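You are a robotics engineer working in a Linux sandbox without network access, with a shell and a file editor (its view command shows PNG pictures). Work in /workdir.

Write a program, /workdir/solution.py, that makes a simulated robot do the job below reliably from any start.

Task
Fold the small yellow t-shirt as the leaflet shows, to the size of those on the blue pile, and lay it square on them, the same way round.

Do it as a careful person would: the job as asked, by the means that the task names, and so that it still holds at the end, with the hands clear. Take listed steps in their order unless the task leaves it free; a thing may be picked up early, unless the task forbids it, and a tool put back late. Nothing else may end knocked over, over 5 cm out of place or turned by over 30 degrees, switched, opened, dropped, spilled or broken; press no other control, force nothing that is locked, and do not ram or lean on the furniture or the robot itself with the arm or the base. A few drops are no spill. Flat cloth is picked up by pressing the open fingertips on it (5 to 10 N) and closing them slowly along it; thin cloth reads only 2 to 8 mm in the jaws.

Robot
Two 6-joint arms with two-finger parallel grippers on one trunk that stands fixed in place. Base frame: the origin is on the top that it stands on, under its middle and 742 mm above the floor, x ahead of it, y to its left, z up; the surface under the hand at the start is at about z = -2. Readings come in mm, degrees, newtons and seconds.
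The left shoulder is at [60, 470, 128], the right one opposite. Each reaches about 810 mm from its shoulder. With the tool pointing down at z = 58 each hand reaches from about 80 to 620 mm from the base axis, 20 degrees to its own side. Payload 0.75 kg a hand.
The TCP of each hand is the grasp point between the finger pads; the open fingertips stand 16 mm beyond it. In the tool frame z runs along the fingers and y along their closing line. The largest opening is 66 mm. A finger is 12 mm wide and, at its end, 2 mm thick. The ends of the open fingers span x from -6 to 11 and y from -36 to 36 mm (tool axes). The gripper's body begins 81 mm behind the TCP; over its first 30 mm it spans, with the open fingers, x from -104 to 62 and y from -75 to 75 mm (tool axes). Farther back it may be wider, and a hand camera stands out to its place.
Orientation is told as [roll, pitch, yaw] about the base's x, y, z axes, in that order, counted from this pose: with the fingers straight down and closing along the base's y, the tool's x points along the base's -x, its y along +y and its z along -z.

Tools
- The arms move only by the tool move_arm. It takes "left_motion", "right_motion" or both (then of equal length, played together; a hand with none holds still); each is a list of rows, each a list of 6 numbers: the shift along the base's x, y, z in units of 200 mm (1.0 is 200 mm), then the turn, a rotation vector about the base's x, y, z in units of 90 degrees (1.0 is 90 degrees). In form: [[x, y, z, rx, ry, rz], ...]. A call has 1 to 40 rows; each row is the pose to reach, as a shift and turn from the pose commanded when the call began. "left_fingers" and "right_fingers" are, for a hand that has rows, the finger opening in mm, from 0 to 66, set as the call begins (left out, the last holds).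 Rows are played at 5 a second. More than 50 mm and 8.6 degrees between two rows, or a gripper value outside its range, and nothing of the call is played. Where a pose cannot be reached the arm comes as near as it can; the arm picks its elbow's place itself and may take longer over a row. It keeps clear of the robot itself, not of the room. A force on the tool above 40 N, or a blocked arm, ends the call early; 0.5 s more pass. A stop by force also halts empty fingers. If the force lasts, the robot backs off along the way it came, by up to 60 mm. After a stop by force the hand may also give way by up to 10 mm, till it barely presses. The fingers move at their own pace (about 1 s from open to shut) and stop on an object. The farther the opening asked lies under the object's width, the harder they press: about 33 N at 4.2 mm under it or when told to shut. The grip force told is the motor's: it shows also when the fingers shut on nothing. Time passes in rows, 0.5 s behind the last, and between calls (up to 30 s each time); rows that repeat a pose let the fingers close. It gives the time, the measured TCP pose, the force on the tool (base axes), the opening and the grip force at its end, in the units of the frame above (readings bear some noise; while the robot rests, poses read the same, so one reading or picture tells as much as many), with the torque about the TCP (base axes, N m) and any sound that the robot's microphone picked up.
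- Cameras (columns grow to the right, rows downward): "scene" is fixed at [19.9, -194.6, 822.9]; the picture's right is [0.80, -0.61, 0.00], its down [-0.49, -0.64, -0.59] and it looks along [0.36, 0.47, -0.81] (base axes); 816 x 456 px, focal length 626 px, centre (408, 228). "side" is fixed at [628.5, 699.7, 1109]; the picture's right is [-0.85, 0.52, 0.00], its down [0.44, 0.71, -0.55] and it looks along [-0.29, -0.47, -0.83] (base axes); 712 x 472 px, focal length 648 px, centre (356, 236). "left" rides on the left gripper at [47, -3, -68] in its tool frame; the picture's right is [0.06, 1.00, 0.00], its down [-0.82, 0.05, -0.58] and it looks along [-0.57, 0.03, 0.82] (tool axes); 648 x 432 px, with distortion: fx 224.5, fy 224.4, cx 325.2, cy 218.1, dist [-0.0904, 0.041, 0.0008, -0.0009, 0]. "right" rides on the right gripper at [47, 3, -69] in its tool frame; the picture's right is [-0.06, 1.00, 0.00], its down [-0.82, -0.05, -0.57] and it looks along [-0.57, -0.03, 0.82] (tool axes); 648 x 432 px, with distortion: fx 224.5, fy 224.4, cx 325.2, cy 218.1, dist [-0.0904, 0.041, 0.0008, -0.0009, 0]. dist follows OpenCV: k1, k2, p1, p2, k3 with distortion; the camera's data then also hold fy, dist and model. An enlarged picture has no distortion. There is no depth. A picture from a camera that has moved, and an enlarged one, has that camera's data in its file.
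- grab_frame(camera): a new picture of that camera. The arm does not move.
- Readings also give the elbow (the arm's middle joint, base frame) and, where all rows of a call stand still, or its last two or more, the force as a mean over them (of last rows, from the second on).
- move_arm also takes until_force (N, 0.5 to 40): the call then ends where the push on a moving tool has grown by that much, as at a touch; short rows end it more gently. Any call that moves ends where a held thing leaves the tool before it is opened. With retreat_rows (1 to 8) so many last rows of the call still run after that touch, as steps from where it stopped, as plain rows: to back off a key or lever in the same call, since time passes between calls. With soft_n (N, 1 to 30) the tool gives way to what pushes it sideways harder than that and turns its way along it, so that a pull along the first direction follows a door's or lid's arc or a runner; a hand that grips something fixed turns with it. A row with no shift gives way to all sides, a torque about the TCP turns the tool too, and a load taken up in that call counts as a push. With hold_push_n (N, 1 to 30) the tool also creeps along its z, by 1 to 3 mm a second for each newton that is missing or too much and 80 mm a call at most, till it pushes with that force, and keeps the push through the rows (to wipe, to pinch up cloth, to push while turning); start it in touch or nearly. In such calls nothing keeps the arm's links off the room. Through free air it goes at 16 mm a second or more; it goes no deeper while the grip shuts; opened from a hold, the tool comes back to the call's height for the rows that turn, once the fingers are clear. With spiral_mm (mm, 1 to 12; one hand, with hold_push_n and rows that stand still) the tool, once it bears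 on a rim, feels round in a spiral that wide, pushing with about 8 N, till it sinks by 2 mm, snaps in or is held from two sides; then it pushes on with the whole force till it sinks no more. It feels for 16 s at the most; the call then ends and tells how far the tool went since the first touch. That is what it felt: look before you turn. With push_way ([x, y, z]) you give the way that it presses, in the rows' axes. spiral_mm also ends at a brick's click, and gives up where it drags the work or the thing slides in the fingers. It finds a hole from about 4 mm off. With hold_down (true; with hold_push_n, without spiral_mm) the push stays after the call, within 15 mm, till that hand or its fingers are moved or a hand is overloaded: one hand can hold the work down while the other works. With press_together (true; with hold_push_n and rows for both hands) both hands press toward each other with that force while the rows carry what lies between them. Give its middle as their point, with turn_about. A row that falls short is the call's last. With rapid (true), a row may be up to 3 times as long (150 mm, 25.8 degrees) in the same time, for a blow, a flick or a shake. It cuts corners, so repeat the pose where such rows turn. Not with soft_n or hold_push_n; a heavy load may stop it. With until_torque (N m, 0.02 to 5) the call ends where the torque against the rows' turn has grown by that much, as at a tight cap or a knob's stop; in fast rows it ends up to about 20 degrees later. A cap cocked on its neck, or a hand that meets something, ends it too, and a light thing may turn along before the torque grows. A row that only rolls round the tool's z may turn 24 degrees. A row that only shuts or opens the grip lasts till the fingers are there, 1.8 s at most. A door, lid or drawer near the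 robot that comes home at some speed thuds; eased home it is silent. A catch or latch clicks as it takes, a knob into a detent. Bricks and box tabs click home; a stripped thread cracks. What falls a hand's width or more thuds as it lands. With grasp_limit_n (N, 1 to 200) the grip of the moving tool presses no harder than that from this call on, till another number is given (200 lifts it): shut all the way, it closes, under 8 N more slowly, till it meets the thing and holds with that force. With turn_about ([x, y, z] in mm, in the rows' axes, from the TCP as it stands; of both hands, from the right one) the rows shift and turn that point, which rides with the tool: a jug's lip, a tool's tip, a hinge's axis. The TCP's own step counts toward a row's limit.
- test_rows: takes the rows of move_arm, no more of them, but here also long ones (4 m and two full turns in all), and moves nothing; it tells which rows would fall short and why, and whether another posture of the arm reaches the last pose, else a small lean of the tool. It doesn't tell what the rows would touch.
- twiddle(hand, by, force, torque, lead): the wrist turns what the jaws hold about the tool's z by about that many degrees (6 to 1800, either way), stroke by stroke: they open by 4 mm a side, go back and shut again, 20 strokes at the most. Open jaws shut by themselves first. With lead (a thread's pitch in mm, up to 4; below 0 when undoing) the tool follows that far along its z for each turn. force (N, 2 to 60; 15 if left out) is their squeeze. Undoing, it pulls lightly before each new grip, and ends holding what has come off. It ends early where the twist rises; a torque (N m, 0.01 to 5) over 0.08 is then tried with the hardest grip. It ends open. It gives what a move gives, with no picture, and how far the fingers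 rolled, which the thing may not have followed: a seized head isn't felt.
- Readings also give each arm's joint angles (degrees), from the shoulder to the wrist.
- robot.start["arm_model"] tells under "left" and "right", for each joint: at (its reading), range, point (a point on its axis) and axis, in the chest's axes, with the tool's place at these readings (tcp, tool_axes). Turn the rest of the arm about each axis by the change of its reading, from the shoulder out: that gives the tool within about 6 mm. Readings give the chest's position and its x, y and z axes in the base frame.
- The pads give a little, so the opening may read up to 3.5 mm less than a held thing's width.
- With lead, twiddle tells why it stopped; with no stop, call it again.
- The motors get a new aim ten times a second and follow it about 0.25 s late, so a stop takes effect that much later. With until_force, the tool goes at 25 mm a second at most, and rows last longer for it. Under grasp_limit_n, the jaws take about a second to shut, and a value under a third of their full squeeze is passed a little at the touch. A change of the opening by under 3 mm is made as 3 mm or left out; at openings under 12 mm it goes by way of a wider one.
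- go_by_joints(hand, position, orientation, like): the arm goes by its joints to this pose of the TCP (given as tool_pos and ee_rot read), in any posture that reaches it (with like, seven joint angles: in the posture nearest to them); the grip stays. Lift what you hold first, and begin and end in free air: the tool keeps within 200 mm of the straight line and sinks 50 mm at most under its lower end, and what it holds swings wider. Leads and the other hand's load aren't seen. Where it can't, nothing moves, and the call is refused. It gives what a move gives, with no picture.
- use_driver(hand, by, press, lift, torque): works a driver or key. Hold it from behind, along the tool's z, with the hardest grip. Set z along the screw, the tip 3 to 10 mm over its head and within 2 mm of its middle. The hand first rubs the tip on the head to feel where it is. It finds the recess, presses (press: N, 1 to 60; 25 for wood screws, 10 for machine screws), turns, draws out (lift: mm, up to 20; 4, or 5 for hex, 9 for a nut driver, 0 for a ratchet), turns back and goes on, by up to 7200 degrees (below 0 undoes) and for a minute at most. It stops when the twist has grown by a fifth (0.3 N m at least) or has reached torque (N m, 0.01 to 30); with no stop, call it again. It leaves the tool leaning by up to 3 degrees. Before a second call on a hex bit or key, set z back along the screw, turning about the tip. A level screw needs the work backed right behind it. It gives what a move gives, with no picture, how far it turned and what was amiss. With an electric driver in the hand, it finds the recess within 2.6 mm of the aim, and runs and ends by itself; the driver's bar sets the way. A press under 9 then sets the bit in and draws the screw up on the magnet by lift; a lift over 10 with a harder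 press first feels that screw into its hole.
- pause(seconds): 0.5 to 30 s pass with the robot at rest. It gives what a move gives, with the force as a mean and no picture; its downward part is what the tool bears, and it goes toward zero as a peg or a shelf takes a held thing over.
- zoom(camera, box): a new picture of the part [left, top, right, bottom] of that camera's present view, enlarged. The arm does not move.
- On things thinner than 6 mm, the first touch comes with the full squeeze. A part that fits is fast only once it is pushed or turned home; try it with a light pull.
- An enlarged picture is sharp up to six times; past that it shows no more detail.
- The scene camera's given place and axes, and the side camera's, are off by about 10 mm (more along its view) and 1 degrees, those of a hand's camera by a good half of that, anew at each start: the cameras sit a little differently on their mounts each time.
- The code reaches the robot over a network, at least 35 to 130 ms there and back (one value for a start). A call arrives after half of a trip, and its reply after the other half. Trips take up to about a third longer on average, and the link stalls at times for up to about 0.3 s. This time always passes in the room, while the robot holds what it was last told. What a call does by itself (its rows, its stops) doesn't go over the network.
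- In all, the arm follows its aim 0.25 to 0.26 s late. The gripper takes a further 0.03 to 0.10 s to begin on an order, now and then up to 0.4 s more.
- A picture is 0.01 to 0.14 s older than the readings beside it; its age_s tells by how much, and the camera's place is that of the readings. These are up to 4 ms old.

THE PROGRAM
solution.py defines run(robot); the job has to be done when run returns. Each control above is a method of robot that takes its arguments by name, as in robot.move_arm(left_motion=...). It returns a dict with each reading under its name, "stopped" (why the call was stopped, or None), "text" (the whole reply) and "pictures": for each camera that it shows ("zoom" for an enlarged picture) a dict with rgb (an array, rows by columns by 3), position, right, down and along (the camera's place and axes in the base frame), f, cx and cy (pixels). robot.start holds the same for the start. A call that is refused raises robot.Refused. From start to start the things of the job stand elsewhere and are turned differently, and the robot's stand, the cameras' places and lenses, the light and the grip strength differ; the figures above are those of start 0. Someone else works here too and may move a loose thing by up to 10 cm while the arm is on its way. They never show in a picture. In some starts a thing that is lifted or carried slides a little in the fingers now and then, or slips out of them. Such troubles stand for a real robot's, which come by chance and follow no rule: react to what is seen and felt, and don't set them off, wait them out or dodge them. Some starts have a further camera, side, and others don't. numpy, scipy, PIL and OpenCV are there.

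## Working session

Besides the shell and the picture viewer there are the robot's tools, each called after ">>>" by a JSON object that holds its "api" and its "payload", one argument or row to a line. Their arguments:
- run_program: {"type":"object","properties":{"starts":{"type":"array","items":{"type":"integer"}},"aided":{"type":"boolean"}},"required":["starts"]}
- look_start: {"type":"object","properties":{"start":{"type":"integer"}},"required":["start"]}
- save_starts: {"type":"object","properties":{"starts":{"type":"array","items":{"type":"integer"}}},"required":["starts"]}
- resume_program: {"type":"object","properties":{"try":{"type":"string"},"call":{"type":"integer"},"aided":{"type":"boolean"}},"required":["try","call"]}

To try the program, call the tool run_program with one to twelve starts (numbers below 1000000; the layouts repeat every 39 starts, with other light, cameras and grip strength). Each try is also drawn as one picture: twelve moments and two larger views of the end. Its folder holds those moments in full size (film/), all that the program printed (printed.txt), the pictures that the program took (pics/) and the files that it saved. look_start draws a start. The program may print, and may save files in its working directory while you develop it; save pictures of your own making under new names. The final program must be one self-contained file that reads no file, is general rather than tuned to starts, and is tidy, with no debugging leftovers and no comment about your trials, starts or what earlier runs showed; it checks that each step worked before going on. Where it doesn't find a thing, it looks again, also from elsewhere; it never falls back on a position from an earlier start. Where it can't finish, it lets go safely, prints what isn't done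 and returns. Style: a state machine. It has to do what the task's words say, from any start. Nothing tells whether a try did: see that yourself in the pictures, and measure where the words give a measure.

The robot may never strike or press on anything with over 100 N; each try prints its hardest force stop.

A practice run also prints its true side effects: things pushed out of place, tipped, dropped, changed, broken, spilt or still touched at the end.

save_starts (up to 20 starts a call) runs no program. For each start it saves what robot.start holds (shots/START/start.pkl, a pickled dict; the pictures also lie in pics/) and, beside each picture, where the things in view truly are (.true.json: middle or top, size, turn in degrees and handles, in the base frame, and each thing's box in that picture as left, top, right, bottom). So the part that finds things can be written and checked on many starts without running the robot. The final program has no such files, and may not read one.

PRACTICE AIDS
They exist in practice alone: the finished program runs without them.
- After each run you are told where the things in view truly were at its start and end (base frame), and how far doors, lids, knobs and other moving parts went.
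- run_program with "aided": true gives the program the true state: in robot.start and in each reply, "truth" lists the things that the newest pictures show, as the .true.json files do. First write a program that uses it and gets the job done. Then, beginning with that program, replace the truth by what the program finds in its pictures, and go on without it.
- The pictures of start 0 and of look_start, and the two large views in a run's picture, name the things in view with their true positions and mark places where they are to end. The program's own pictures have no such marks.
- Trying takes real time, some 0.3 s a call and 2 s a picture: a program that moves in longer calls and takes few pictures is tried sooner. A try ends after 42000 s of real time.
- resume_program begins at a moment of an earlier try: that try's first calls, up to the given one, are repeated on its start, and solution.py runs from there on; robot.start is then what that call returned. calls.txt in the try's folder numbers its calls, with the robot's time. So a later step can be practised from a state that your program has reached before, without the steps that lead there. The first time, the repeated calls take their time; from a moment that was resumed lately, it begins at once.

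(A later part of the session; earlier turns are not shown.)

>>> {"api": "run_program", "payload": {
  "starts": [487,513,559,596,660,681,703,753,806,847,880,929],
  "aided": true
}}

```text
start 487: the program ran to its end; ended at 137 s after 100 calls; force stops 1, the hardest at 54 N; side effects: kid pile is still touched; kid tee is still touched; picture: runs/007_start487/film.png
truly, at the start (base frame, mm): small yellow t-shirt middle [188.0, 23.0, 20.0], its own corners (two of the hem, then the upper outer ends) [[147.0, -14.0, 1.0], [190.0, 30.0, 0.0], [238.0, -26.0, -1.0], [112.0, 120.0, 0.0]], the middle of its top edge [221.0, 71.0, 0.0], 22% lying open; folded blue t-shirt middle [240.0, -256.0, 29.0], turned -93.0 degrees; folded blue t-shirt middle [242.0, -263.0, 8.0], turned -95.0 degrees; leaflet middle [582.0, -81.0, 131.0], turned -90.0 degrees
truly, at the end (base frame, mm): small yellow t-shirt middle [117.0, 35.0, 10.0], its own corners (two of the hem, then the upper outer ends) [[124.0, -229.0, 29.0], [61.0, -29.0, 3.0], [31.0, 244.0, -1.0], [137.0, -32.0, -1.0]], the middle of its top edge [156.0, 180.0, 0.0], 35% lying open; folded blue t-shirt middle [242.0, -262.0, 8.0], turned -96.0 degrees; folded blue t-shirt middle [242.0, -255.0, 20.0], turned -93.0 degrees

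start 513: the program ran to its end; ended at 108 s after 82 calls; force stops 0; side effects: none; picture: runs/007_start513/film.png
truly, at the start (base frame, mm): small yellow t-shirt middle [264.0, 90.0, 21.0], its own corners (two of the hem, then the upper outer ends) [[218.0, 59.0, 3.0], [267.0, 97.0, 1.0], [307.0, 35.0, 1.0], [201.0, 196.0, 1.0]], the middle of its top edge [303.0, 133.0, 1.0], 22% lying open; folded blue t-shirt middle [263.0, -234.0, 31.0], turned -97.0 degrees; folded blue t-shirt middle [261.0, -248.0, 10.0], turned -100.0 degrees; leaflet middle [611.0, 92.0, 132.0], turned -101.0 degrees
truly, at the end (base frame, mm): small yellow t-shirt middle [125.0, -243.0, 36.0], its own corners (two of the hem, then the upper outer ends) [[84.0, -353.0, 1.0], [150.0, -171.0, 23.0], [108.0, -154.0, 22.0], [58.0, -123.0, 4.0]], the middle of its top edge [115.0, -345.0, 22.0], 20% lying open; folded blue t-shirt middle [267.0, -212.0, 31.0], turned -115.0 degrees; folded blue t-shirt middle [264.0, -248.0, 10.0], turned -107.0 degrees

start 559: the program ran to its end; ended at 112 s after 85 calls; force stops 5, the hardest at 72 N; side effects: kid pile is still touched; picture: runs/007_start559/film.png
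truly, at the start (base frame, mm): small yellow t-shirt middle [206.0, 150.0, 12.0], its own corners (two of the hem, then the upper outer ends) [[157.0, 123.0, -7.0], [209.0, 156.0, -8.0], [243.0, 90.0, -9.0], [153.0, 261.0, -8.0]], the middle of its top edge [249.0, 188.0, -8.0], 22% lying open; folded blue t-shirt middle [250.0, -193.0, 21.0], turned -92.0 degrees; folded blue t-shirt middle [248.0, -203.0, 0.0], turned -95.0 degrees; leaflet middle [642.0, 74.0, 123.0], turned -85.0 degrees
truly, at the end (base frame, mm): small yellow t-shirt middle [138.0, 6.0, 12.0], its own corners (two of the hem, then the upper outer ends) [[112.0, -5.0, -4.0], [75.0, -177.0, -7.0], [165.0, -168.0, 31.0], [93.0, 240.0, -8.0]], the middle of its top edge [130.0, 36.0, -8.0], 31% lying open; folded blue t-shirt middle [252.0, -193.0, 0.0], turned -95.0 degrees; folded blue t-shirt middle [255.0, -182.0, 19.0], turned -92.0 degrees

start 596: the program ran to its end; ended at 138 s after 101 calls; force stops 4, the hardest at 60 N; side effects: none; picture: runs/007_start596/film.png
truly, at the start (base frame, mm): small yellow t-shirt middle [325.0, 40.0, 16.0], its own corners (two of the hem, then the upper outer ends) [[272.0, 23.0, -3.0], [330.0, 45.0, -4.0], [350.0, -26.0, -5.0], [296.0, 160.0, -4.0]], the middle of its top edge [375.0, 69.0, -4.0], 22% lying open; folded blue t-shirt middle [206.0, -255.0, 25.0], turned -80.0 degrees; folded blue t-shirt middle [208.0, -257.0, 4.0], turned -82.0 degrees; leaflet middle [609.0, -68.0, 127.0], turned -74.0 degrees
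truly, at the end (base frame, mm): small yellow t-shirt middle [249.0, 57.0, 2.0], its own corners (two of the hem, then the upper outer ends) [[430.0, 218.0, 3.0], [455.0, -57.0, 9.0], [185.0, -138.0, 2.0], [107.0, 212.0, 15.0]], the middle of its top edge [113.0, 54.0, 0.0], 79% lying open; leaflet middle [609.0, -68.0, 127.0], turned -74.0 degrees; folded blue t-shirt middle [206.0, -255.0, 25.0], turned -80.0 degrees; folded blue t-shirt middle [208.0, -257.0, 4.0], turned -82.0 degrees

start 660: the program ran to its end; ended at 188 s after 119 calls; force stops 0; side effects: none; picture: runs/007_start660/film.png
truly, at the start (base frame, mm): small yellow t-shirt middle [295.0, 64.0, 17.0], its own corners (two of the hem, then the upper outer ends) [[240.0, 65.0, -2.0], [302.0, 67.0, -3.0], [298.0, -6.0, -4.0], [306.0, 186.0, -3.0]], the middle of its top edge [352.0, 75.0, -3.0], 22% lying open; folded blue t-shirt middle [197.0, -262.0, 26.0], turned -93.0 degrees; leaflet middle [585.0, 33.0, 128.0], turned -111.0 degrees; folded blue t-shirt middle [195.0, -272.0, 5.0], turned -96.0 degrees
truly, at the end (base frame, mm): small yellow t-shirt middle [313.0, 58.0, 2.0], its own corners (two of the hem, then the upper outer ends) [[372.0, 320.0, 1.0], [208.0, 114.0, 7.0], [338.0, -160.0, 9.0], [129.0, 147.0, -1.0]], the middle of its top edge [236.0, -89.0, -2.0], 55% lying open; folded blue t-shirt middle [197.0, -262.0, 26.0], turned -93.0 degrees; folded blue t-shirt middle [195.0, -272.0, 5.0], turned -96.0 degrees; leaflet middle [585.0, 33.0, 128.0], turned -111.0 degrees

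start 681: the program ran to its end; ended at 105 s after 85 calls; force stops 4, the hardest at 50 N; side effects: kid pile is still touched; picture: runs/007_start681/film.png
truly, at the start (base frame, mm): small yellow t-shirt middle [248.0, 63.0, 15.0], its own corners (two of the hem, then the upper outer ends) [[207.0, 25.0, -4.0], [250.0, 70.0, -5.0], [299.0, 15.0, -6.0], [169.0, 158.0, -5.0]], the middle of its top edge [280.0, 111.0, -5.0], 21% lying open; folded blue t-shirt middle [120.0, -227.0, 24.0], turned -69.0 degrees; folded blue t-shirt middle [122.0, -232.0, 3.0], turned -72.0 degrees; leaflet middle [599.0, -2.0, 126.0], turned -78.0 degrees
truly, at the end (base frame, mm): small yellow t-shirt middle [141.0, 24.0, 13.0], its own corners (two of the hem, then the upper outer ends) [[133.0, -246.0, 34.0], [112.0, -70.0, -5.0], [116.0, 231.0, 0.0], [156.0, 24.0, -6.0]], the middle of its top edge [168.0, 178.0, -5.0], 30% lying open; folded blue t-shirt middle [120.0, -232.0, 22.0], turned -69.0 degrees; folded blue t-shirt middle [122.0, -236.0, 3.0], turned -71.0 degrees

start 703: the program ran to its end; ended at 172 s after 116 calls; force stops 0; side effects: kid tee is still touched; picture: runs/007_start703/film.png
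truly, at the start (base frame, mm): small yellow t-shirt middle [271.0, 56.0, 17.0], its own corners (two of the hem, then the upper outer ends) [[223.0, 28.0, -2.0], [275.0, 63.0, -4.0], [311.0, -2.0, -4.0], [215.0, 166.0, -4.0]], the middle of its top edge [313.0, 96.0, -3.0], 22% lying open; leaflet middle [564.0, -31.0, 127.0], turned -97.0 degrees; folded blue t-shirt middle [107.0, -246.0, 26.0], turned -86.0 degrees; folded blue t-shirt middle [106.0, -257.0, 5.0], turned -89.0 degrees
truly, at the end (base frame, mm): small yellow t-shirt middle [134.0, -181.0, 39.0], its own corners (two of the hem, then the upper outer ends) [[44.0, -194.0, 38.0], [150.0, 44.0, -1.0], [103.0, -146.0, -4.0], [186.0, -265.0, 37.0]], the middle of its top edge [99.0, -340.0, 31.0], 28% lying open; folded blue t-shirt middle [107.0, -246.0, 26.0], turned -86.0 degrees; folded blue t-shirt middle [106.0, -257.0, 5.0], turned -89.0 degrees

start 753: the program ran to its end; ended at 90 s after 81 calls; force stops 5, the hardest at 50 N; side effects: kid pile is still touched; picture: runs/007_start753/film.png
truly, at the start (base frame, mm): small yellow t-shirt middle [225.0, 131.0, 21.0], its own corners (two of the hem, then the upper outer ends) [[176.0, 105.0, 2.0], [229.0, 137.0, 1.0], [262.0, 72.0, 0.0], [174.0, 243.0, 1.0]], the middle of its top edge [269.0, 169.0, 1.0], 21% lying open; folded blue t-shirt middle [165.0, -208.0, 30.0], turned -92.0 degrees; folded blue t-shirt middle [164.0, -217.0, 9.0], turned -95.0 degrees; leaflet middle [586.0, 135.0, 132.0], turned -85.0 degrees
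truly, at the end (base frame, mm): small yellow t-shirt middle [139.0, 49.0, 19.0], its own corners (two of the hem, then the upper outer ends) [[108.0, 61.0, 1.0], [110.0, -137.0, 39.0], [207.0, -105.0, 11.0], [111.0, 295.0, 3.0]], the middle of its top edge [137.0, 104.0, 1.0], 30% lying open; folded blue t-shirt middle [157.0, -207.0, 27.0], turned -91.0 degrees; folded blue t-shirt middle [156.0, -216.0, 9.0], turned -94.0 degrees

start 806: the program ran to its end; ended at 122 s after 91 calls; force stops 4, the hardest at 60 N; side effects: kid pile is still touched; picture: runs/007_start806/film.png
truly, at the start (base frame, mm): small yellow t-shirt middle [314.0, 30.0, 14.0], its own corners (two of the hem, then the upper outer ends) [[263.0, 6.0, -5.0], [318.0, 36.0, -6.0], [348.0, -31.0, -7.0], [267.0, 144.0, -6.0]], the middle of its top edge [359.0, 66.0, -6.0], 22% lying open; folded blue t-shirt middle [162.0, -206.0, 23.0], turned -88.0 degrees; folded blue t-shirt middle [163.0, -213.0, 2.0], turned -90.0 degrees; leaflet middle [590.0, 99.0, 125.0], turned -92.0 degrees
truly, at the end (base frame, mm): small yellow t-shirt middle [145.0, 102.0, 11.0], its own corners (two of the hem, then the upper outer ends) [[106.0, 84.0, -7.0], [125.0, -129.0, 32.0], [160.0, 4.0, -7.0], [101.0, 334.0, -3.0]], the middle of its top edge [110.0, 208.0, -6.0], 26% lying open; folded blue t-shirt middle [157.0, -205.0, 21.0], turned -87.0 degrees; folded blue t-shirt middle [159.0, -211.0, 2.0], turned -89.0 degrees

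start 847: the program ran to its end; ended at 133 s after 86 calls; force stops 2, the hardest at 56 N; side effects: kid tee is still touched; picture: runs/007_start847/film.png
truly, at the start (base frame, mm): small yellow t-shirt middle [281.0, 108.0, 17.0], its own corners (two of the hem, then the upper outer ends) [[226.0, 102.0, -2.0], [287.0, 112.0, -3.0], [293.0, 39.0, -4.0], [275.0, 231.0, -3.0]], the middle of its top edge [336.0, 127.0, -3.0], 22% lying open; leaflet middle [572.0, 36.0, 128.0], turned -102.0 degrees; folded blue t-shirt middle [92.0, -214.0, 26.0], turned -94.0 degrees; folded blue t-shirt middle [90.0, -224.0, 5.0], turned -96.0 degrees
truly, at the end (base frame, mm): small yellow t-shirt middle [212.0, 173.0, 15.0], its own corners (two of the hem, then the upper outer ends) [[286.0, 165.0, -3.0], [148.0, -9.0, 3.0], [194.0, 124.0, -4.0], [251.0, 342.0, 8.0]], the middle of its top edge [251.0, 161.0, 39.0], 32% lying open; folded blue t-shirt middle [92.0, -214.0, 26.0], turned -94.0 degrees; folded blue t-shirt middle [90.0, -224.0, 5.0], turned -96.0 degrees; leaflet middle [572.0, 36.0, 128.0], turned -102.0 degrees

start 880: the program ran to its end; ended at 86 s after 73 calls; force stops 0; side effects: kid tee is still touched; picture: runs/007_start880/film.png
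truly, at the start (base frame, mm): small yellow t-shirt middle [285.0, -15.0, 14.0], its own corners (two of the hem, then the upper outer ends) [[230.0, -24.0, -4.0], [291.0, -11.0, -6.0], [300.0, -84.0, -6.0], [273.0, 107.0, -6.0]], the middle of its top edge [339.0, 7.0, -5.0], 22% lying open; folded blue t-shirt middle [173.0, -243.0, 24.0], turned -121.0 degrees; folded blue t-shirt middle [166.0, -244.0, 3.0], turned -123.0 degrees; leaflet middle [575.0, -11.0, 125.0], turned -114.0 degrees
truly, at the end (base frame, mm): small yellow t-shirt middle [148.0, 308.0, 25.0], its own corners (two of the hem, then the upper outer ends) [[152.0, 400.0, 51.0], [88.0, 304.0, -6.0], [166.0, 289.0, -6.0], [220.0, 362.0, 3.0]], the middle of its top edge [159.0, 369.0, 44.0], 16% lying open; folded blue t-shirt middle [173.0, -243.0, 24.0], turned -121.0 degrees; folded blue t-shirt middle [166.0, -244.0, 3.0], turned -123.0 degrees

start 929: the program ran to its end; ended at 106 s after 88 calls; force stops 6, the hardest at 61 N; side effects: kid tee is still touched; picture: runs/007_start929/film.png
truly, at the start (base frame, mm): small yellow t-shirt middle [190.0, 125.0, 20.0], its own corners (two of the hem, then the upper outer ends) [[134.0, 124.0, 1.0], [196.0, 129.0, 0.0], [195.0, 55.0, -1.0], [196.0, 248.0, 0.0]], the middle of its top edge [246.0, 139.0, 0.0], 22% lying open; leaflet middle [567.0, 0.0, 131.0], turned -108.0 degrees; folded blue t-shirt middle [107.0, -200.0, 29.0], turned -99.0 degrees; folded blue t-shirt middle [104.0, -213.0, 8.0], turned -101.0 degrees
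truly, at the end (base frame, mm): small yellow t-shirt middle [234.0, 101.0, 13.0], its own corners (two of the hem, then the upper outer ends) [[259.0, 35.0, 25.0], [176.0, 21.0, -1.0], [287.0, -27.0, -1.0], [237.0, 345.0, 3.0]], the middle of its top edge [273.0, 156.0, 3.0], 37% lying open; folded blue t-shirt middle [107.0, -200.0, 29.0], turned -99.0 degrees; folded blue t-shirt middle [104.0, -213.0, 8.0], turned -101.0 degrees; leaflet middle [567.0, 0.0, 131.0], turned -108.0 degrees
```

```bash
cd /workdir && ls && wc -l src/*.py exp/*.py && cat mk.sh && cat exp/common.py
```

```text
dev.py
exp
fake.py
geo.py
mk.sh
mont.py
pics
runs
shots
solution.py
src
start0
tr.py
v
   61 src/10_head.py
   88 src/20_kin.py
   93 src/30_view.py
  123 src/40_calib.py
  148 src/45_plan.py
   75 src/50_arms.py
   83 src/60_cloth.py
   54 exp/ba.py
   22 exp/ba2.py
   23 exp/ba3.py
   64 exp/base.py
   18 exp/c1.py
  113 exp/common.py
   36 exp/devtail.py
   11 exp/e1.py
   48 exp/e2.py
   45 exp/e3.py
   98 exp/e4.py
    9 exp/fing.py
   28 exp/fit.py
   16 exp/k1.py
   31 exp/lag.py
   12 exp/sph.py
    7 exp/t1.py
 1306 total
#!/bin/sh
cat src/[0-9]*.py exp/common.py exp/$1.py exp/devtail.py > solution.py

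def line(a,b,n): return list(np.linspace(a,b,n+1)[1:])
def yellow(a):
    r,g,b=a[...,0],a[...,1],a[...,2]
    return (b<.66*np.minimum(r,g*1.15))&(r>.12)
CAL=[([230,250,380],0,0,0),([290,230,330],70,10,0),([185,235,330],-60,3,0),([220,170,280],-110,10,0),([200,200,300],0,18,-90),([170,190,280],110,10,0),([200,190,200],30,20,0),([230,190,300],0,-12,0)]
GR=Grid((-120,-400),(560,480),1.5)
class X:
    def __init__(s,robot):
        s.r=robot; s.A=A=Arms(robot); s.P=Planner(); V=[]
        for t in robot.truth:
            c=np.array(t['centre'])
            if 'leaflet' in t['name']:
                R=spin(2,t['yaw']*DEG+np.pi/2); ax=R@spin(1,28*DEG); s.P.things['leaflet']=Box(c+R@[-26,0,0]+ax@[60,0,0],ax,(60,215,155)); s.leaf=t
            if 'blue' in t['name'] and c[2]>15: s.P.things['pile']=Box(c-10*UP,spin(2,t['yaw']*DEG+np.pi/2),(118,100,20)); s.pile=t
        for p,roll,lean,da in CAL:
            T={}
            for h in HANDS:
                q=np.array(p)*[1,SIDE[h],1]; a=azimuth(h,q); T[h]=[inverse(h,q,tool_axes(a+roll*DEG*SIDE[h],lean*DEG,a-da*DEG*SIDE[h]))]
            s.go(T,OPEN,step=80); V+=[A.view(h) for h in HANDS]
        s.F={h:finger_mask([v for v in V if v.hand==h]) for h in HANDS}
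        for v in V: v.clear=~grown(s.F[v.hand],3)
        A.errors,pts=calibrate(V,s.F); note([A.errors[h]/np.r_[[DEG]*9,1,1,1] for h in HANDS])
        s.white={h:np.median(np.concatenate([v.rgb[:170].reshape(-1,3)[v.rgb[:170].min(2).ravel()>=np.percentile(v.rgb[:170].min(2),60)] for v in V if v.hand==h]),0) for h in HANDS}
        s.z={}; s.held=set()
        keep('cal',(A.errors,s.white,s.F,pts))
    def go(s,paths,f=None,**kw):
        e=s.A.play(paths,f,**kw)
        if e and 'until_force' not in kw: raise Trouble(e)
        return e
    def now(s): return {h:s.A.joints(h) for h in HANDS}
    def travel(s,end,f=None,then=None):
        a=s.now(); paths=s.P.free_way(a,{**a,**end},{h:OPEN for h in HANDS})
        s.go({h:[*paths[h][1:],*(then[h] if then else [])] for h in end},f,step=90)
    def park(s,h): return inverse(h,np.array([300,SIDE[h]*400,260.]),tool_axes(-SIDE[h]*.3))
    def shifted(s,h,q,d):
        p,R=forward(h,q); return inverse(h,p+d,R)
    def touch(s,P):
        Q,_=s.P.plan({h:[Stop(at_height(p,0),azimuth(h,p),1,True)] for h,p in P.items()},{},{},66)
        at=lambda z:{h:[s.shifted(h,Q[h][0],z*UP)] for h in P}
        s.travel({h:q[0] for h,q in at(90).items()},then=at(30)); Z={h:5. for h in P}; todo=set(P)
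        while todo:
            s.go({h:at(Z[h])[h] for h in todo},step=12)
            for h in list(todo):
                if (s.A.force(h)[2]>8) or Z[h]<-30: todo.remove(h)
                Z[h]-=5
        for h in P: s.z[h]=s.A.pose(h)[0][2]
        note('table',s.z); s.zt=s.P.table=np.mean(list(s.z.values()))
        s.go(at(100),step=70)
    def view(s,h):
        v=s.A.view(h); v.clear=~grown(s.F[h],4); return v
    def fuse(s,V,z=4):
        S=0;W=1e-9
        for v in V:
            im,c=v.from_above(GR,s.zt+z,(np.float32(v.rgb)+4)/np.float32(s.white[v.hand]+4),v.clear)
            d=at_height(GR.xy,0)-v.position; w=np.minimum(cv2.distanceTransform(np.uint8(c>.99),2,3)/12,1)*(d[...,2]/norm(d))**12
            S=S+im*w[...,None]; W=W+w
        return S/W[...,None]
    def survey(s,c):
        s.travel({h:looking(h,np.array([c[0],c[1]+SIDE[h]*115,0]),440,-SIDE[h]*np.pi/2) for h in HANDS},OPEN)
        im=s.fuse([s.view(h) for h in HANDS]); t=s.r.shirt(); return s.show(im,t)
    def show(s,im,t=None):
        m=yellow(cv2.GaussianBlur(im,(0,0),.8)); L=s.P.things.get('leaflet')
        if L: m&=(at_height(GR.xy,0)-L.middle)@L.axes[:,0]<-55
        m=largest_part(grown(grown(m,-1),1))
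        cv2.imwrite(f'o{s.r.n:03d}.png',np.uint8(np.clip(im[::-1,::-1,::-1]*210,0,255))); keep(f'o{s.r.n:03d}',t)
        return ndimage.binary_fill_holes(m),t
    def snap(s,*c):
        for k in c or ('scene','side'): s.r.grab_frame(camera=k)
        return s.r.shirt()
    def follow(s,ways,step=60,**kw):
        a=s.now(); Q,c=s.P.plan(ways,{h:a[h] for h in ways},{h:a[h] for h in HANDS if h not in ways})
        return s.go(Q,step=step,**kw)
    def pinch(s,ways,w=45,depth=6,hover=65):
        """first stop of each way is the grasp; returns the joint paths of the rest"""
        a=s.now(); idle={h:(a[h] if h in s.held else s.park(h)) for h in HANDS if h not in ways}
        t0=_tm.process_time(); Q,c=s.P.plan(ways,{},idle,w); note('plan cost',round(c,2),'cpu',round(_tm.process_time()-t0,2),{h:Q[h][0]/DEG for h in Q})
        G={h:Q[h][0] for h in ways}; mv={h:q for h,q in idle.items() if h not in s.held}
        s.travel({**{h:s.shifted(h,G[h],hover*UP) for h in G},**mv},{h:w for h in G},then={**{h:[s.shifted(h,G[h],35*UP)] for h in G},**{h:[q] for h,q in mv.items()}})
        E={h:(s.A.aim(h)[0]-s.A.pose(h)[0])*[1,1,0] for h in G}
        s.go({h:[s.shifted(h,G[h],E[h]+z*UP) for z in(14,4,-depth*norm(ways[h][0].point[:2]-SHOULDER[h][:2])/330)] for h in G})
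        for _ in range(2):
            soft=[h for h in G if s.A.force(h)[2]<5 and depth>0]
            if soft: s.go({h:[s.shifted(h,s.A.joints(h),-4*UP)] for h in soft})
        note('miss',{h:s.A.pose(h)[0]-ways[h][0].point for h in G})
        s.go({h:[s.shifted(h,s.A.joints(h),-.2*(i+1)*UP) for i in range(4)] for h in G},0); s.held|=set(G)
        return {h:Q[h][1:] for h in G}
    def release(s,hands=HANDS,w=40,up=70,out=None):
        s.go({h:[s.A.joints(h)] for h in hands},w); s.held-=set(hands)
        if up: s.go({h:[s.shifted(h,s.A.joints(h),-s.A.aim(h)[1][:,2]*up*k+(out[h] if out else 0)) for k in(.3,1)] for h in hands})
    def widen(s,d,**kw):
        A=s.A; u=unit(A.aim('left')[0]-A.aim('right')[0])
        e=s.go({h:[s.shifted(h,A.joints(h),SIDE[h]*u*x/2) for x in np.linspace(0,d,2+int(abs(d)/20))[1:]] for h in HANDS},**kw)
        if e and 'left the tool' in e: raise Trouble(e)
        return (A.force('right')-A.force('left'))@u/2
    def gap(s): return norm(s.A.pose('left')[0]-s.A.pose('right')[0])
    def stretch(s,top=510):
        for k in range(7):
            f=s.widen(14); note('gap',s.gap(),'pull',f)
            if f>4.5 or s.gap()>top-15: break
            if f<3: s.widen(top-s.gap(),until_force=6)
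        return s.gap()-6
    def settle(s,hands,goal=None):
        goal=goal or {h:s.A.aim(h)[0] for h in hands}; E={h:goal[h]-s.A.pose(h)[0] for h in hands}
        s.go({h:[s.shifted(h,s.A.joints(h),E[h]*[1,1,.5])] for h in hands}); note('settle',E,{h:goal[h]-s.A.pose(h)[0] for h in hands})
def pair(mid,across,gap,z,yaws,strict=.3,lean=0.):
    return {h:Stop(at_height(mid+SIDE[h]*heading(across)*gap/2,z),yaws[h]+across,strict,False,lean) for h in HANDS}
def ways(L): return {h:[p[h] for p in L] for h in L[0]}
def looking(h,target,dist,yaw):
    for lean in sorted(np.arange(-30,60,3)*DEG,key=abs):
        R=tool_axes(yaw,lean,azimuth(h,target)); q=inverse(h,target-R@([47,0,-84]+dist*np.array([-.14,0,.99])),R)
        if joint_room(q)>.08: return q
    raise NoWay('look')
```

```bash
cd /workdir && cat exp/e4.py && cat exp/devtail.py
```

```text
STARTS=[487, 513, 559, 596, 660, 681, 703, 753, 806, 847, 880, 929]
def run(robot):
    x=X(robot); A=x.A; K=STARTS.index(START) if START in STARTS else 0
    pc=np.array(x.pile['centre'][:2]); yc=min(pc[1]+320,130); L=x.P.things['leaflet']
    far=min(490,min(np.arange(300,600,5)[np.argmax(box_distance(L,at_height(np.c_[np.arange(300,600,5),[y]*60],0))<22) or -1] for y in(yc-160,yc,yc+160)))
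    note('yc',yc,'far',far,'K',K); C=np.array([far-200,yc]); ac=np.pi/2
    x.touch({'left':np.array([390.,330]),'right':np.array([400.,-400])})
    def look():
        m,t=x.survey(C); return Outline(GR,m)
    def down(h,g,yaw,strict=1.,dz=0): return Stop(at_height(g,x.z[h]+dz),yaw,strict,True)
    def string_out(c,tip):
        inw=c.inward(tip)[0]; g=tip+16*inw; yaw=bearing(inw); h='left' if g[1]>-60 else 'right'
        a=np.array([240.,-60 if h=='left' else 190]); d=np.array([0,SIDE[h]])
        pts=[at_height(g,70)]+line(at_height(g,70),at_height(a,530),7)+line(at_height(a,530),at_height(a+d*400,60),9)
        x.go(x.pinch({h:[down(h,g,yaw,.5)]+[Stop(p,yaw,.05) for p in pts]},40),step=70); x.release([h],up=0); return a
    def lay(gap,x1,depth,yaws,drag=30):
        x0=max(x1-(depth-20+drag),75)
        P=[(x0,depth+40)]+list(np.linspace((x0+10,depth-10),(x1-25,22),10))+[(x1,x.zt+8)]
        x.follow(ways([pair(np.array([px,yc]),ac,gap,z,yaws,.1 if z>150 else 1) for px,z in P]),step=60); x.release()
    def lift(G,yaws,W,depth,gap=None):
        for o in np.argsort([-G[0][1],-G[1][1]]):
            g=dict(zip(HANDS,(G[o],G[1-o]))); v=g['left']-g['right']; a0=bearing(v); mid=(G[0]+G[1])/2; Y=dict(zip(HANDS,(yaws[o]-a0,yaws[1-o]-a0)))
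            gp=gap or norm(v)-W
            Lw=[{h:down(h,g[h],Y[h]+a0) for h in HANDS},pair(mid,a0,gp,70,Y)]
            Lw+=[pair(mid+([130,yc]-mid)*f,a0+wrap(ac-a0)*f,gp,70+(depth-20)*f,Y,.1) for f in np.linspace(0,1,7)[1:]]
            try: Q=x.pinch(ways(Lw),W); break
            except NoWay as e: note(e)
        else: raise NoWay('lift')
        x.go(Q,step=70); return Y
    tail=None; last=None; lays=0; flat=None
    for rnd in range(7):
      try:
        c=look(); fr,like=find_hem(c); tips=c.tips(); T=np.array([t for t,_ in tips]); D=norm(T[:,None]-T)
        note('ROUND',rnd,'area',int(c.area),'like',round(like,2),'diam',D.max().round())
        if like>.8 and c.area>85000:
            ln=fr.local(c.rim)[:,0].max(); note('length',ln)
            if ln>405 or (lays>=2 and ln>380): flat=fr; break
            lays+=1; G=[];Y=[]
            for s in(1,-1):
                iu,iv,cl,W=[(9,14,0,30),(10,10,-s*np.pi/4,34),(6,10,np.pi/2,28)][K%3]
                G.append(fr.place((iu,s*(HALF_HEM-iv)))); Y.append(fr.angle-cl)
            Y=lift(G,Y,W,410,norm(G[0]-G[1])-(W if K%3<2 else 10)-14); gap=x.stretch(310); x.snap('side'); lay(gap,far-8,405,Y); last=None; continue
        if last is not None:
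            for i,j in itertools.permutations(range(len(T)),2):
                if norm(T[i]-last[0])<70 and norm(T[j]-last[1])<70: D[i,j]=D[j,i]=0
        if D.max()>410:
            i,j=np.unravel_index(D.argmax(),D.shape); I=[c.inward(T[n])[0] for n in(i,j)]
            Y=lift([T[i]+16*I[0],T[j]+16*I[1]],[bearing(v) for v in I],40,330); gap=x.stretch(); lay(gap,min(far-30,400),300,Y); last=[A.pose(h)[0][:2] for h in HANDS]; tail=np.array([0,yc])
        else:
            tip=T[np.argmax(norm(T-c.points.mean(0)))] if tail is None else T[np.argmin(norm(T-tail))]
            a=string_out(c,tip); tail=a+[0,np.sign(a[1]-50)*300]; last=None
      except Trouble as e:
        note('TROUBLE',e); x.release(up=0); tail=None; last=None
    if flat is None: return
    fr=flat; F=92.; W=(26,38)[K//4%2]; mode=K%4
    def arc(h,a,b,yaw,z1=14,top=None,n=6):
        H=top or .38*norm(b-a)
        return [down(h,a,yaw)]+[Stop(at_height(a+(b-a)*(f-.07*np.sin(2*np.pi*f)),x.z[h]+z1*f+H*np.sin(np.pi*f)**.9*(f<1)),yaw,1) for f in np.linspace(0,1,n+1)[1:]]
    def fold(Wy,W,step=35):
        x.go(x.pinch(Wy,W),step=step); x.settle(list(Wy)); x.release(list(Wy),24)
    def cuff(c,s):
        R=fr.local(c.rim)*[1,s]; R=R[(R[:,0]>190)&(R[:,0]<390)&(R[:,1]>0)]; d=heading(115*DEG); e=R[R@d>(R@d).max()-14]; return (e.mean(0)-12*d)*[1,s]
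    sd={h:np.sign(fr.across[1])*SIDE[h] for h in HANDS}
    # pull the sleeves out
    Wy={h:[down(h,fr.place(cuff(c,s)),fr.angle+s*25*DEG),Stop(at_height(fr.place(cuff(c,s)+[0,5*s]),30),fr.angle+s*25*DEG),Stop(at_height(fr.place((268,192*s)),22),fr.angle+s*25*DEG)] for h,s in sd.items()}
    x.go(x.pinch(Wy,30)); x.stretch(440); x.widen(-12); x.release(w=30); c=look(); fr=find_hem(c)[0]
    def sleeve(h,s):
        a=cuff(c,s); return arc(h,fr.place(a),fr.place((a[0]+4,2*F*s-a[1]+s*W/2)),fr.angle+s*20*DEG)
    def corner(h,s):
        a=np.array([20,s*(HALF_HEM-10)]); return arc(h,fr.place(a),fr.place((a[0],2*F*s-a[1]+s*W/2)),fr.angle)
    if mode==3:
        fold({h:corner(h,s) for h,s in sd.items()},W); look()
        for h,s in sd.items(): fold({h:sleeve(h,s)},W)
    else:
      for h,s in sd.items():
        if mode==0:
            for a,b in((h,OTHER[h]),(OTHER[h],h)):
                try: fold({a:corner(a,s),b:sleeve(b,s)},W); break
                except NoWay as e: note(e)
            else: fold({h:sleeve(h,s)},W); fold({h:corner(h,s)},W)
        else:
            for i,f in enumerate((sleeve,corner) if mode==1 else (corner,sleeve)):
                fold({h:f(h,s)},W)
                if i==0 and h=='left': look()
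    c=look(); R=fr.local(c.rim); top=R[:,0].max(); e=R[(R[:,0]>15)&(R[:,0]<40),1]; m=R[(R[:,0]>200)&(R[:,0]<340),1]; vm=(np.median(m[m>0])+np.median(m[m<0]))/2; note('strip',top,e.min(),e.max(),m.min(),m.max())
    ve=(e.min()+e.max())/2; hw=np.ptp(e)/2-25; cl=K//2%2; u0=(14,10)[cl]
    fold({h:arc(h,fr.place((u0,ve+s*hw)),fr.place((2*(top-226)-u0-cl*15-8,vm+s*(hw-(0 if cl else 12)))),fr.angle+cl*np.pi/2,z1=24,n=10) for h,s in sd.items()},30)
    c=look(); R=fr.local(c.rim); top=R[:,0].max(); bot=np.percentile(R[:,0],8); m=R[(R[:,0]>bot+20)&(R[:,0]<top-70),1]; vm=(np.median(m[m>0])+np.median(m[m<0]))/2; note('packet',bot,top,m.min(),m.max()); x.snap()
    pf=Frame(pc,x.pile['yaw']*DEG+np.pi/2); pz=x.pile['foot_top_z'][1]; byfold=K in(0,3,5,6,9,10)
    if byfold: u0=bot+10; cl=np.pi/2; hw=62; dep=top-u0-15; ue=-114+22; dr=-1
    else: u0=top-75; cl=0; hw=66; dep=u0-bot; ue=-114+dep; dr=1
    Y={h:fr.angle+cl for h in HANDS}; g={h:fr.place((u0,vm+sd[h]*hw)) for h in HANDS}; a0=bearing(g['left']-g['right']); Y={h:Y[h]-a0 for h in HANDS}; mid=fr.place((u0,vm)); gp=2*hw-(0 if byfold else 26); a1=pf.angle+np.pi/2
    m1=fr.place((u0-dr*dep*.8,vm)); m2=pf.place((ue-dr*(dep+25),0)); H=pz+dep+45
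    Lw=[{h:down(h,g[h],Y[h]+a0,dz=6) for h in HANDS}]+[pair(mid+(m1-mid)*f,a0,gp,25+(H-25)*f,Y) for f in(.1,.4,.7,1)]+[pair(m1+(m2-m1)*f,a0+wrap(a1-a0)*f,gp,H,Y) for f in np.linspace(0,1,7)[1:]]
    Lw+=[pair(pf.place((u,0)),a1,gp,z,Y) for u,z in[*np.linspace((ue-dr*(dep+15),pz+dep),(ue-dr*15,pz+28),6),(ue,pz+12)]]
    Q=x.pinch(ways(Lw),36); x.go({h:q[:10] for h,q in Q.items()}); x.snap(); x.go({h:q[10:] for h,q in Q.items()},step=30); x.settle(HANDS); x.release(w=30)
    x.P.things.pop('pile'); x.travel({'left':x.park('left'),'right':looking('right',at_height(pc,pz),330,azimuth('right',pc))},OPEN); x.show(x.fuse([x.view('right')],55),robot.shirt()); x.snap()

# ======== development only
import pickle as _pk, time as _tm, os as _os, sys as _sys, traceback as _tb
np.set_printoptions(precision=1,suppress=True,linewidth=220)
START=int(_os.getcwd().split('start')[-1].split('_')[0]) if 'start' in _os.getcwd() else 0
_LOG=[]
def note(*a):
    with open('notes.txt','a') as f: print(*a,file=f)
def keep(name,obj): _pk.dump(obj,open(name+'.pkl','wb'))
class Proxy:
    def __init__(s,r): s.r=r; s.start=r.start; s.Refused=r.Refused; s.t0=_tm.time(); s.truth=r.start.get('truth',[]); s.n=0
    def __getattr__(s,name):
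        def call(**kw):
            o=getattr(s.r,name)(**kw); s.n+=1
            pics=o.get('pictures') or {}
            for c,p in pics.items(): cv2.imwrite(f'c{s.n:03d}_{c}.png',np.ascontiguousarray(p['rgb'][...,::-1]),[cv2.IMWRITE_PNG_COMPRESSION,1])
            _LOG.append((name,kw,{**o,'pictures':{c:{k:v for k,v in p.items() if k!='rgb'} for c,p in pics.items()}}))
            if o.get('truth'): s.truth=o['truth']
            if name=='move_arm':
                hs=[h for h in HANDS if h+'_motion' in kw]
                note(f"#{s.n} {o['time']:.1f}s/{_tm.time()-s.t0:.0f} rows {len(kw[hs[0]+'_motion'])}",*[f"{h[0]}:{read_pose(o,h)[0].round().astype(int)} F{np.array(o[h+'_ft_force'])} w{o[h+'_gripper_width']}/{o[h+'_finger_force']:.0f}" for h in hs],(o['stopped'] or '')[:70])
                for l in o['text'].split('\n'):
                    if not any(k in l for k in('left_','right_','chest','time:','joints allow','stopped in')): note('   !!',l)
            elif pics: note(f'#{s.n} pic',*pics)
            return o
        return call
    def shirt(s):
        for t in s.truth:
            if 'yellow' in t['name']:
                note('  truth own',np.int_(t['own_corners']).tolist(),'neck',t['neck'],'open',t['lies_open'],'top',t['top_z'],{k:v for k,v in t.items() if k not in('own_corners','neck','lies_open','top_z','name','centre','corners','box')}); return t
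_run=run
def run(robot):
    p=Proxy(robot)
    try: _run(p)
    except Exception: note(_tb.format_exc()); print(_tb.format_exc()[-90:])
    finally: keep('log',_LOG)
```

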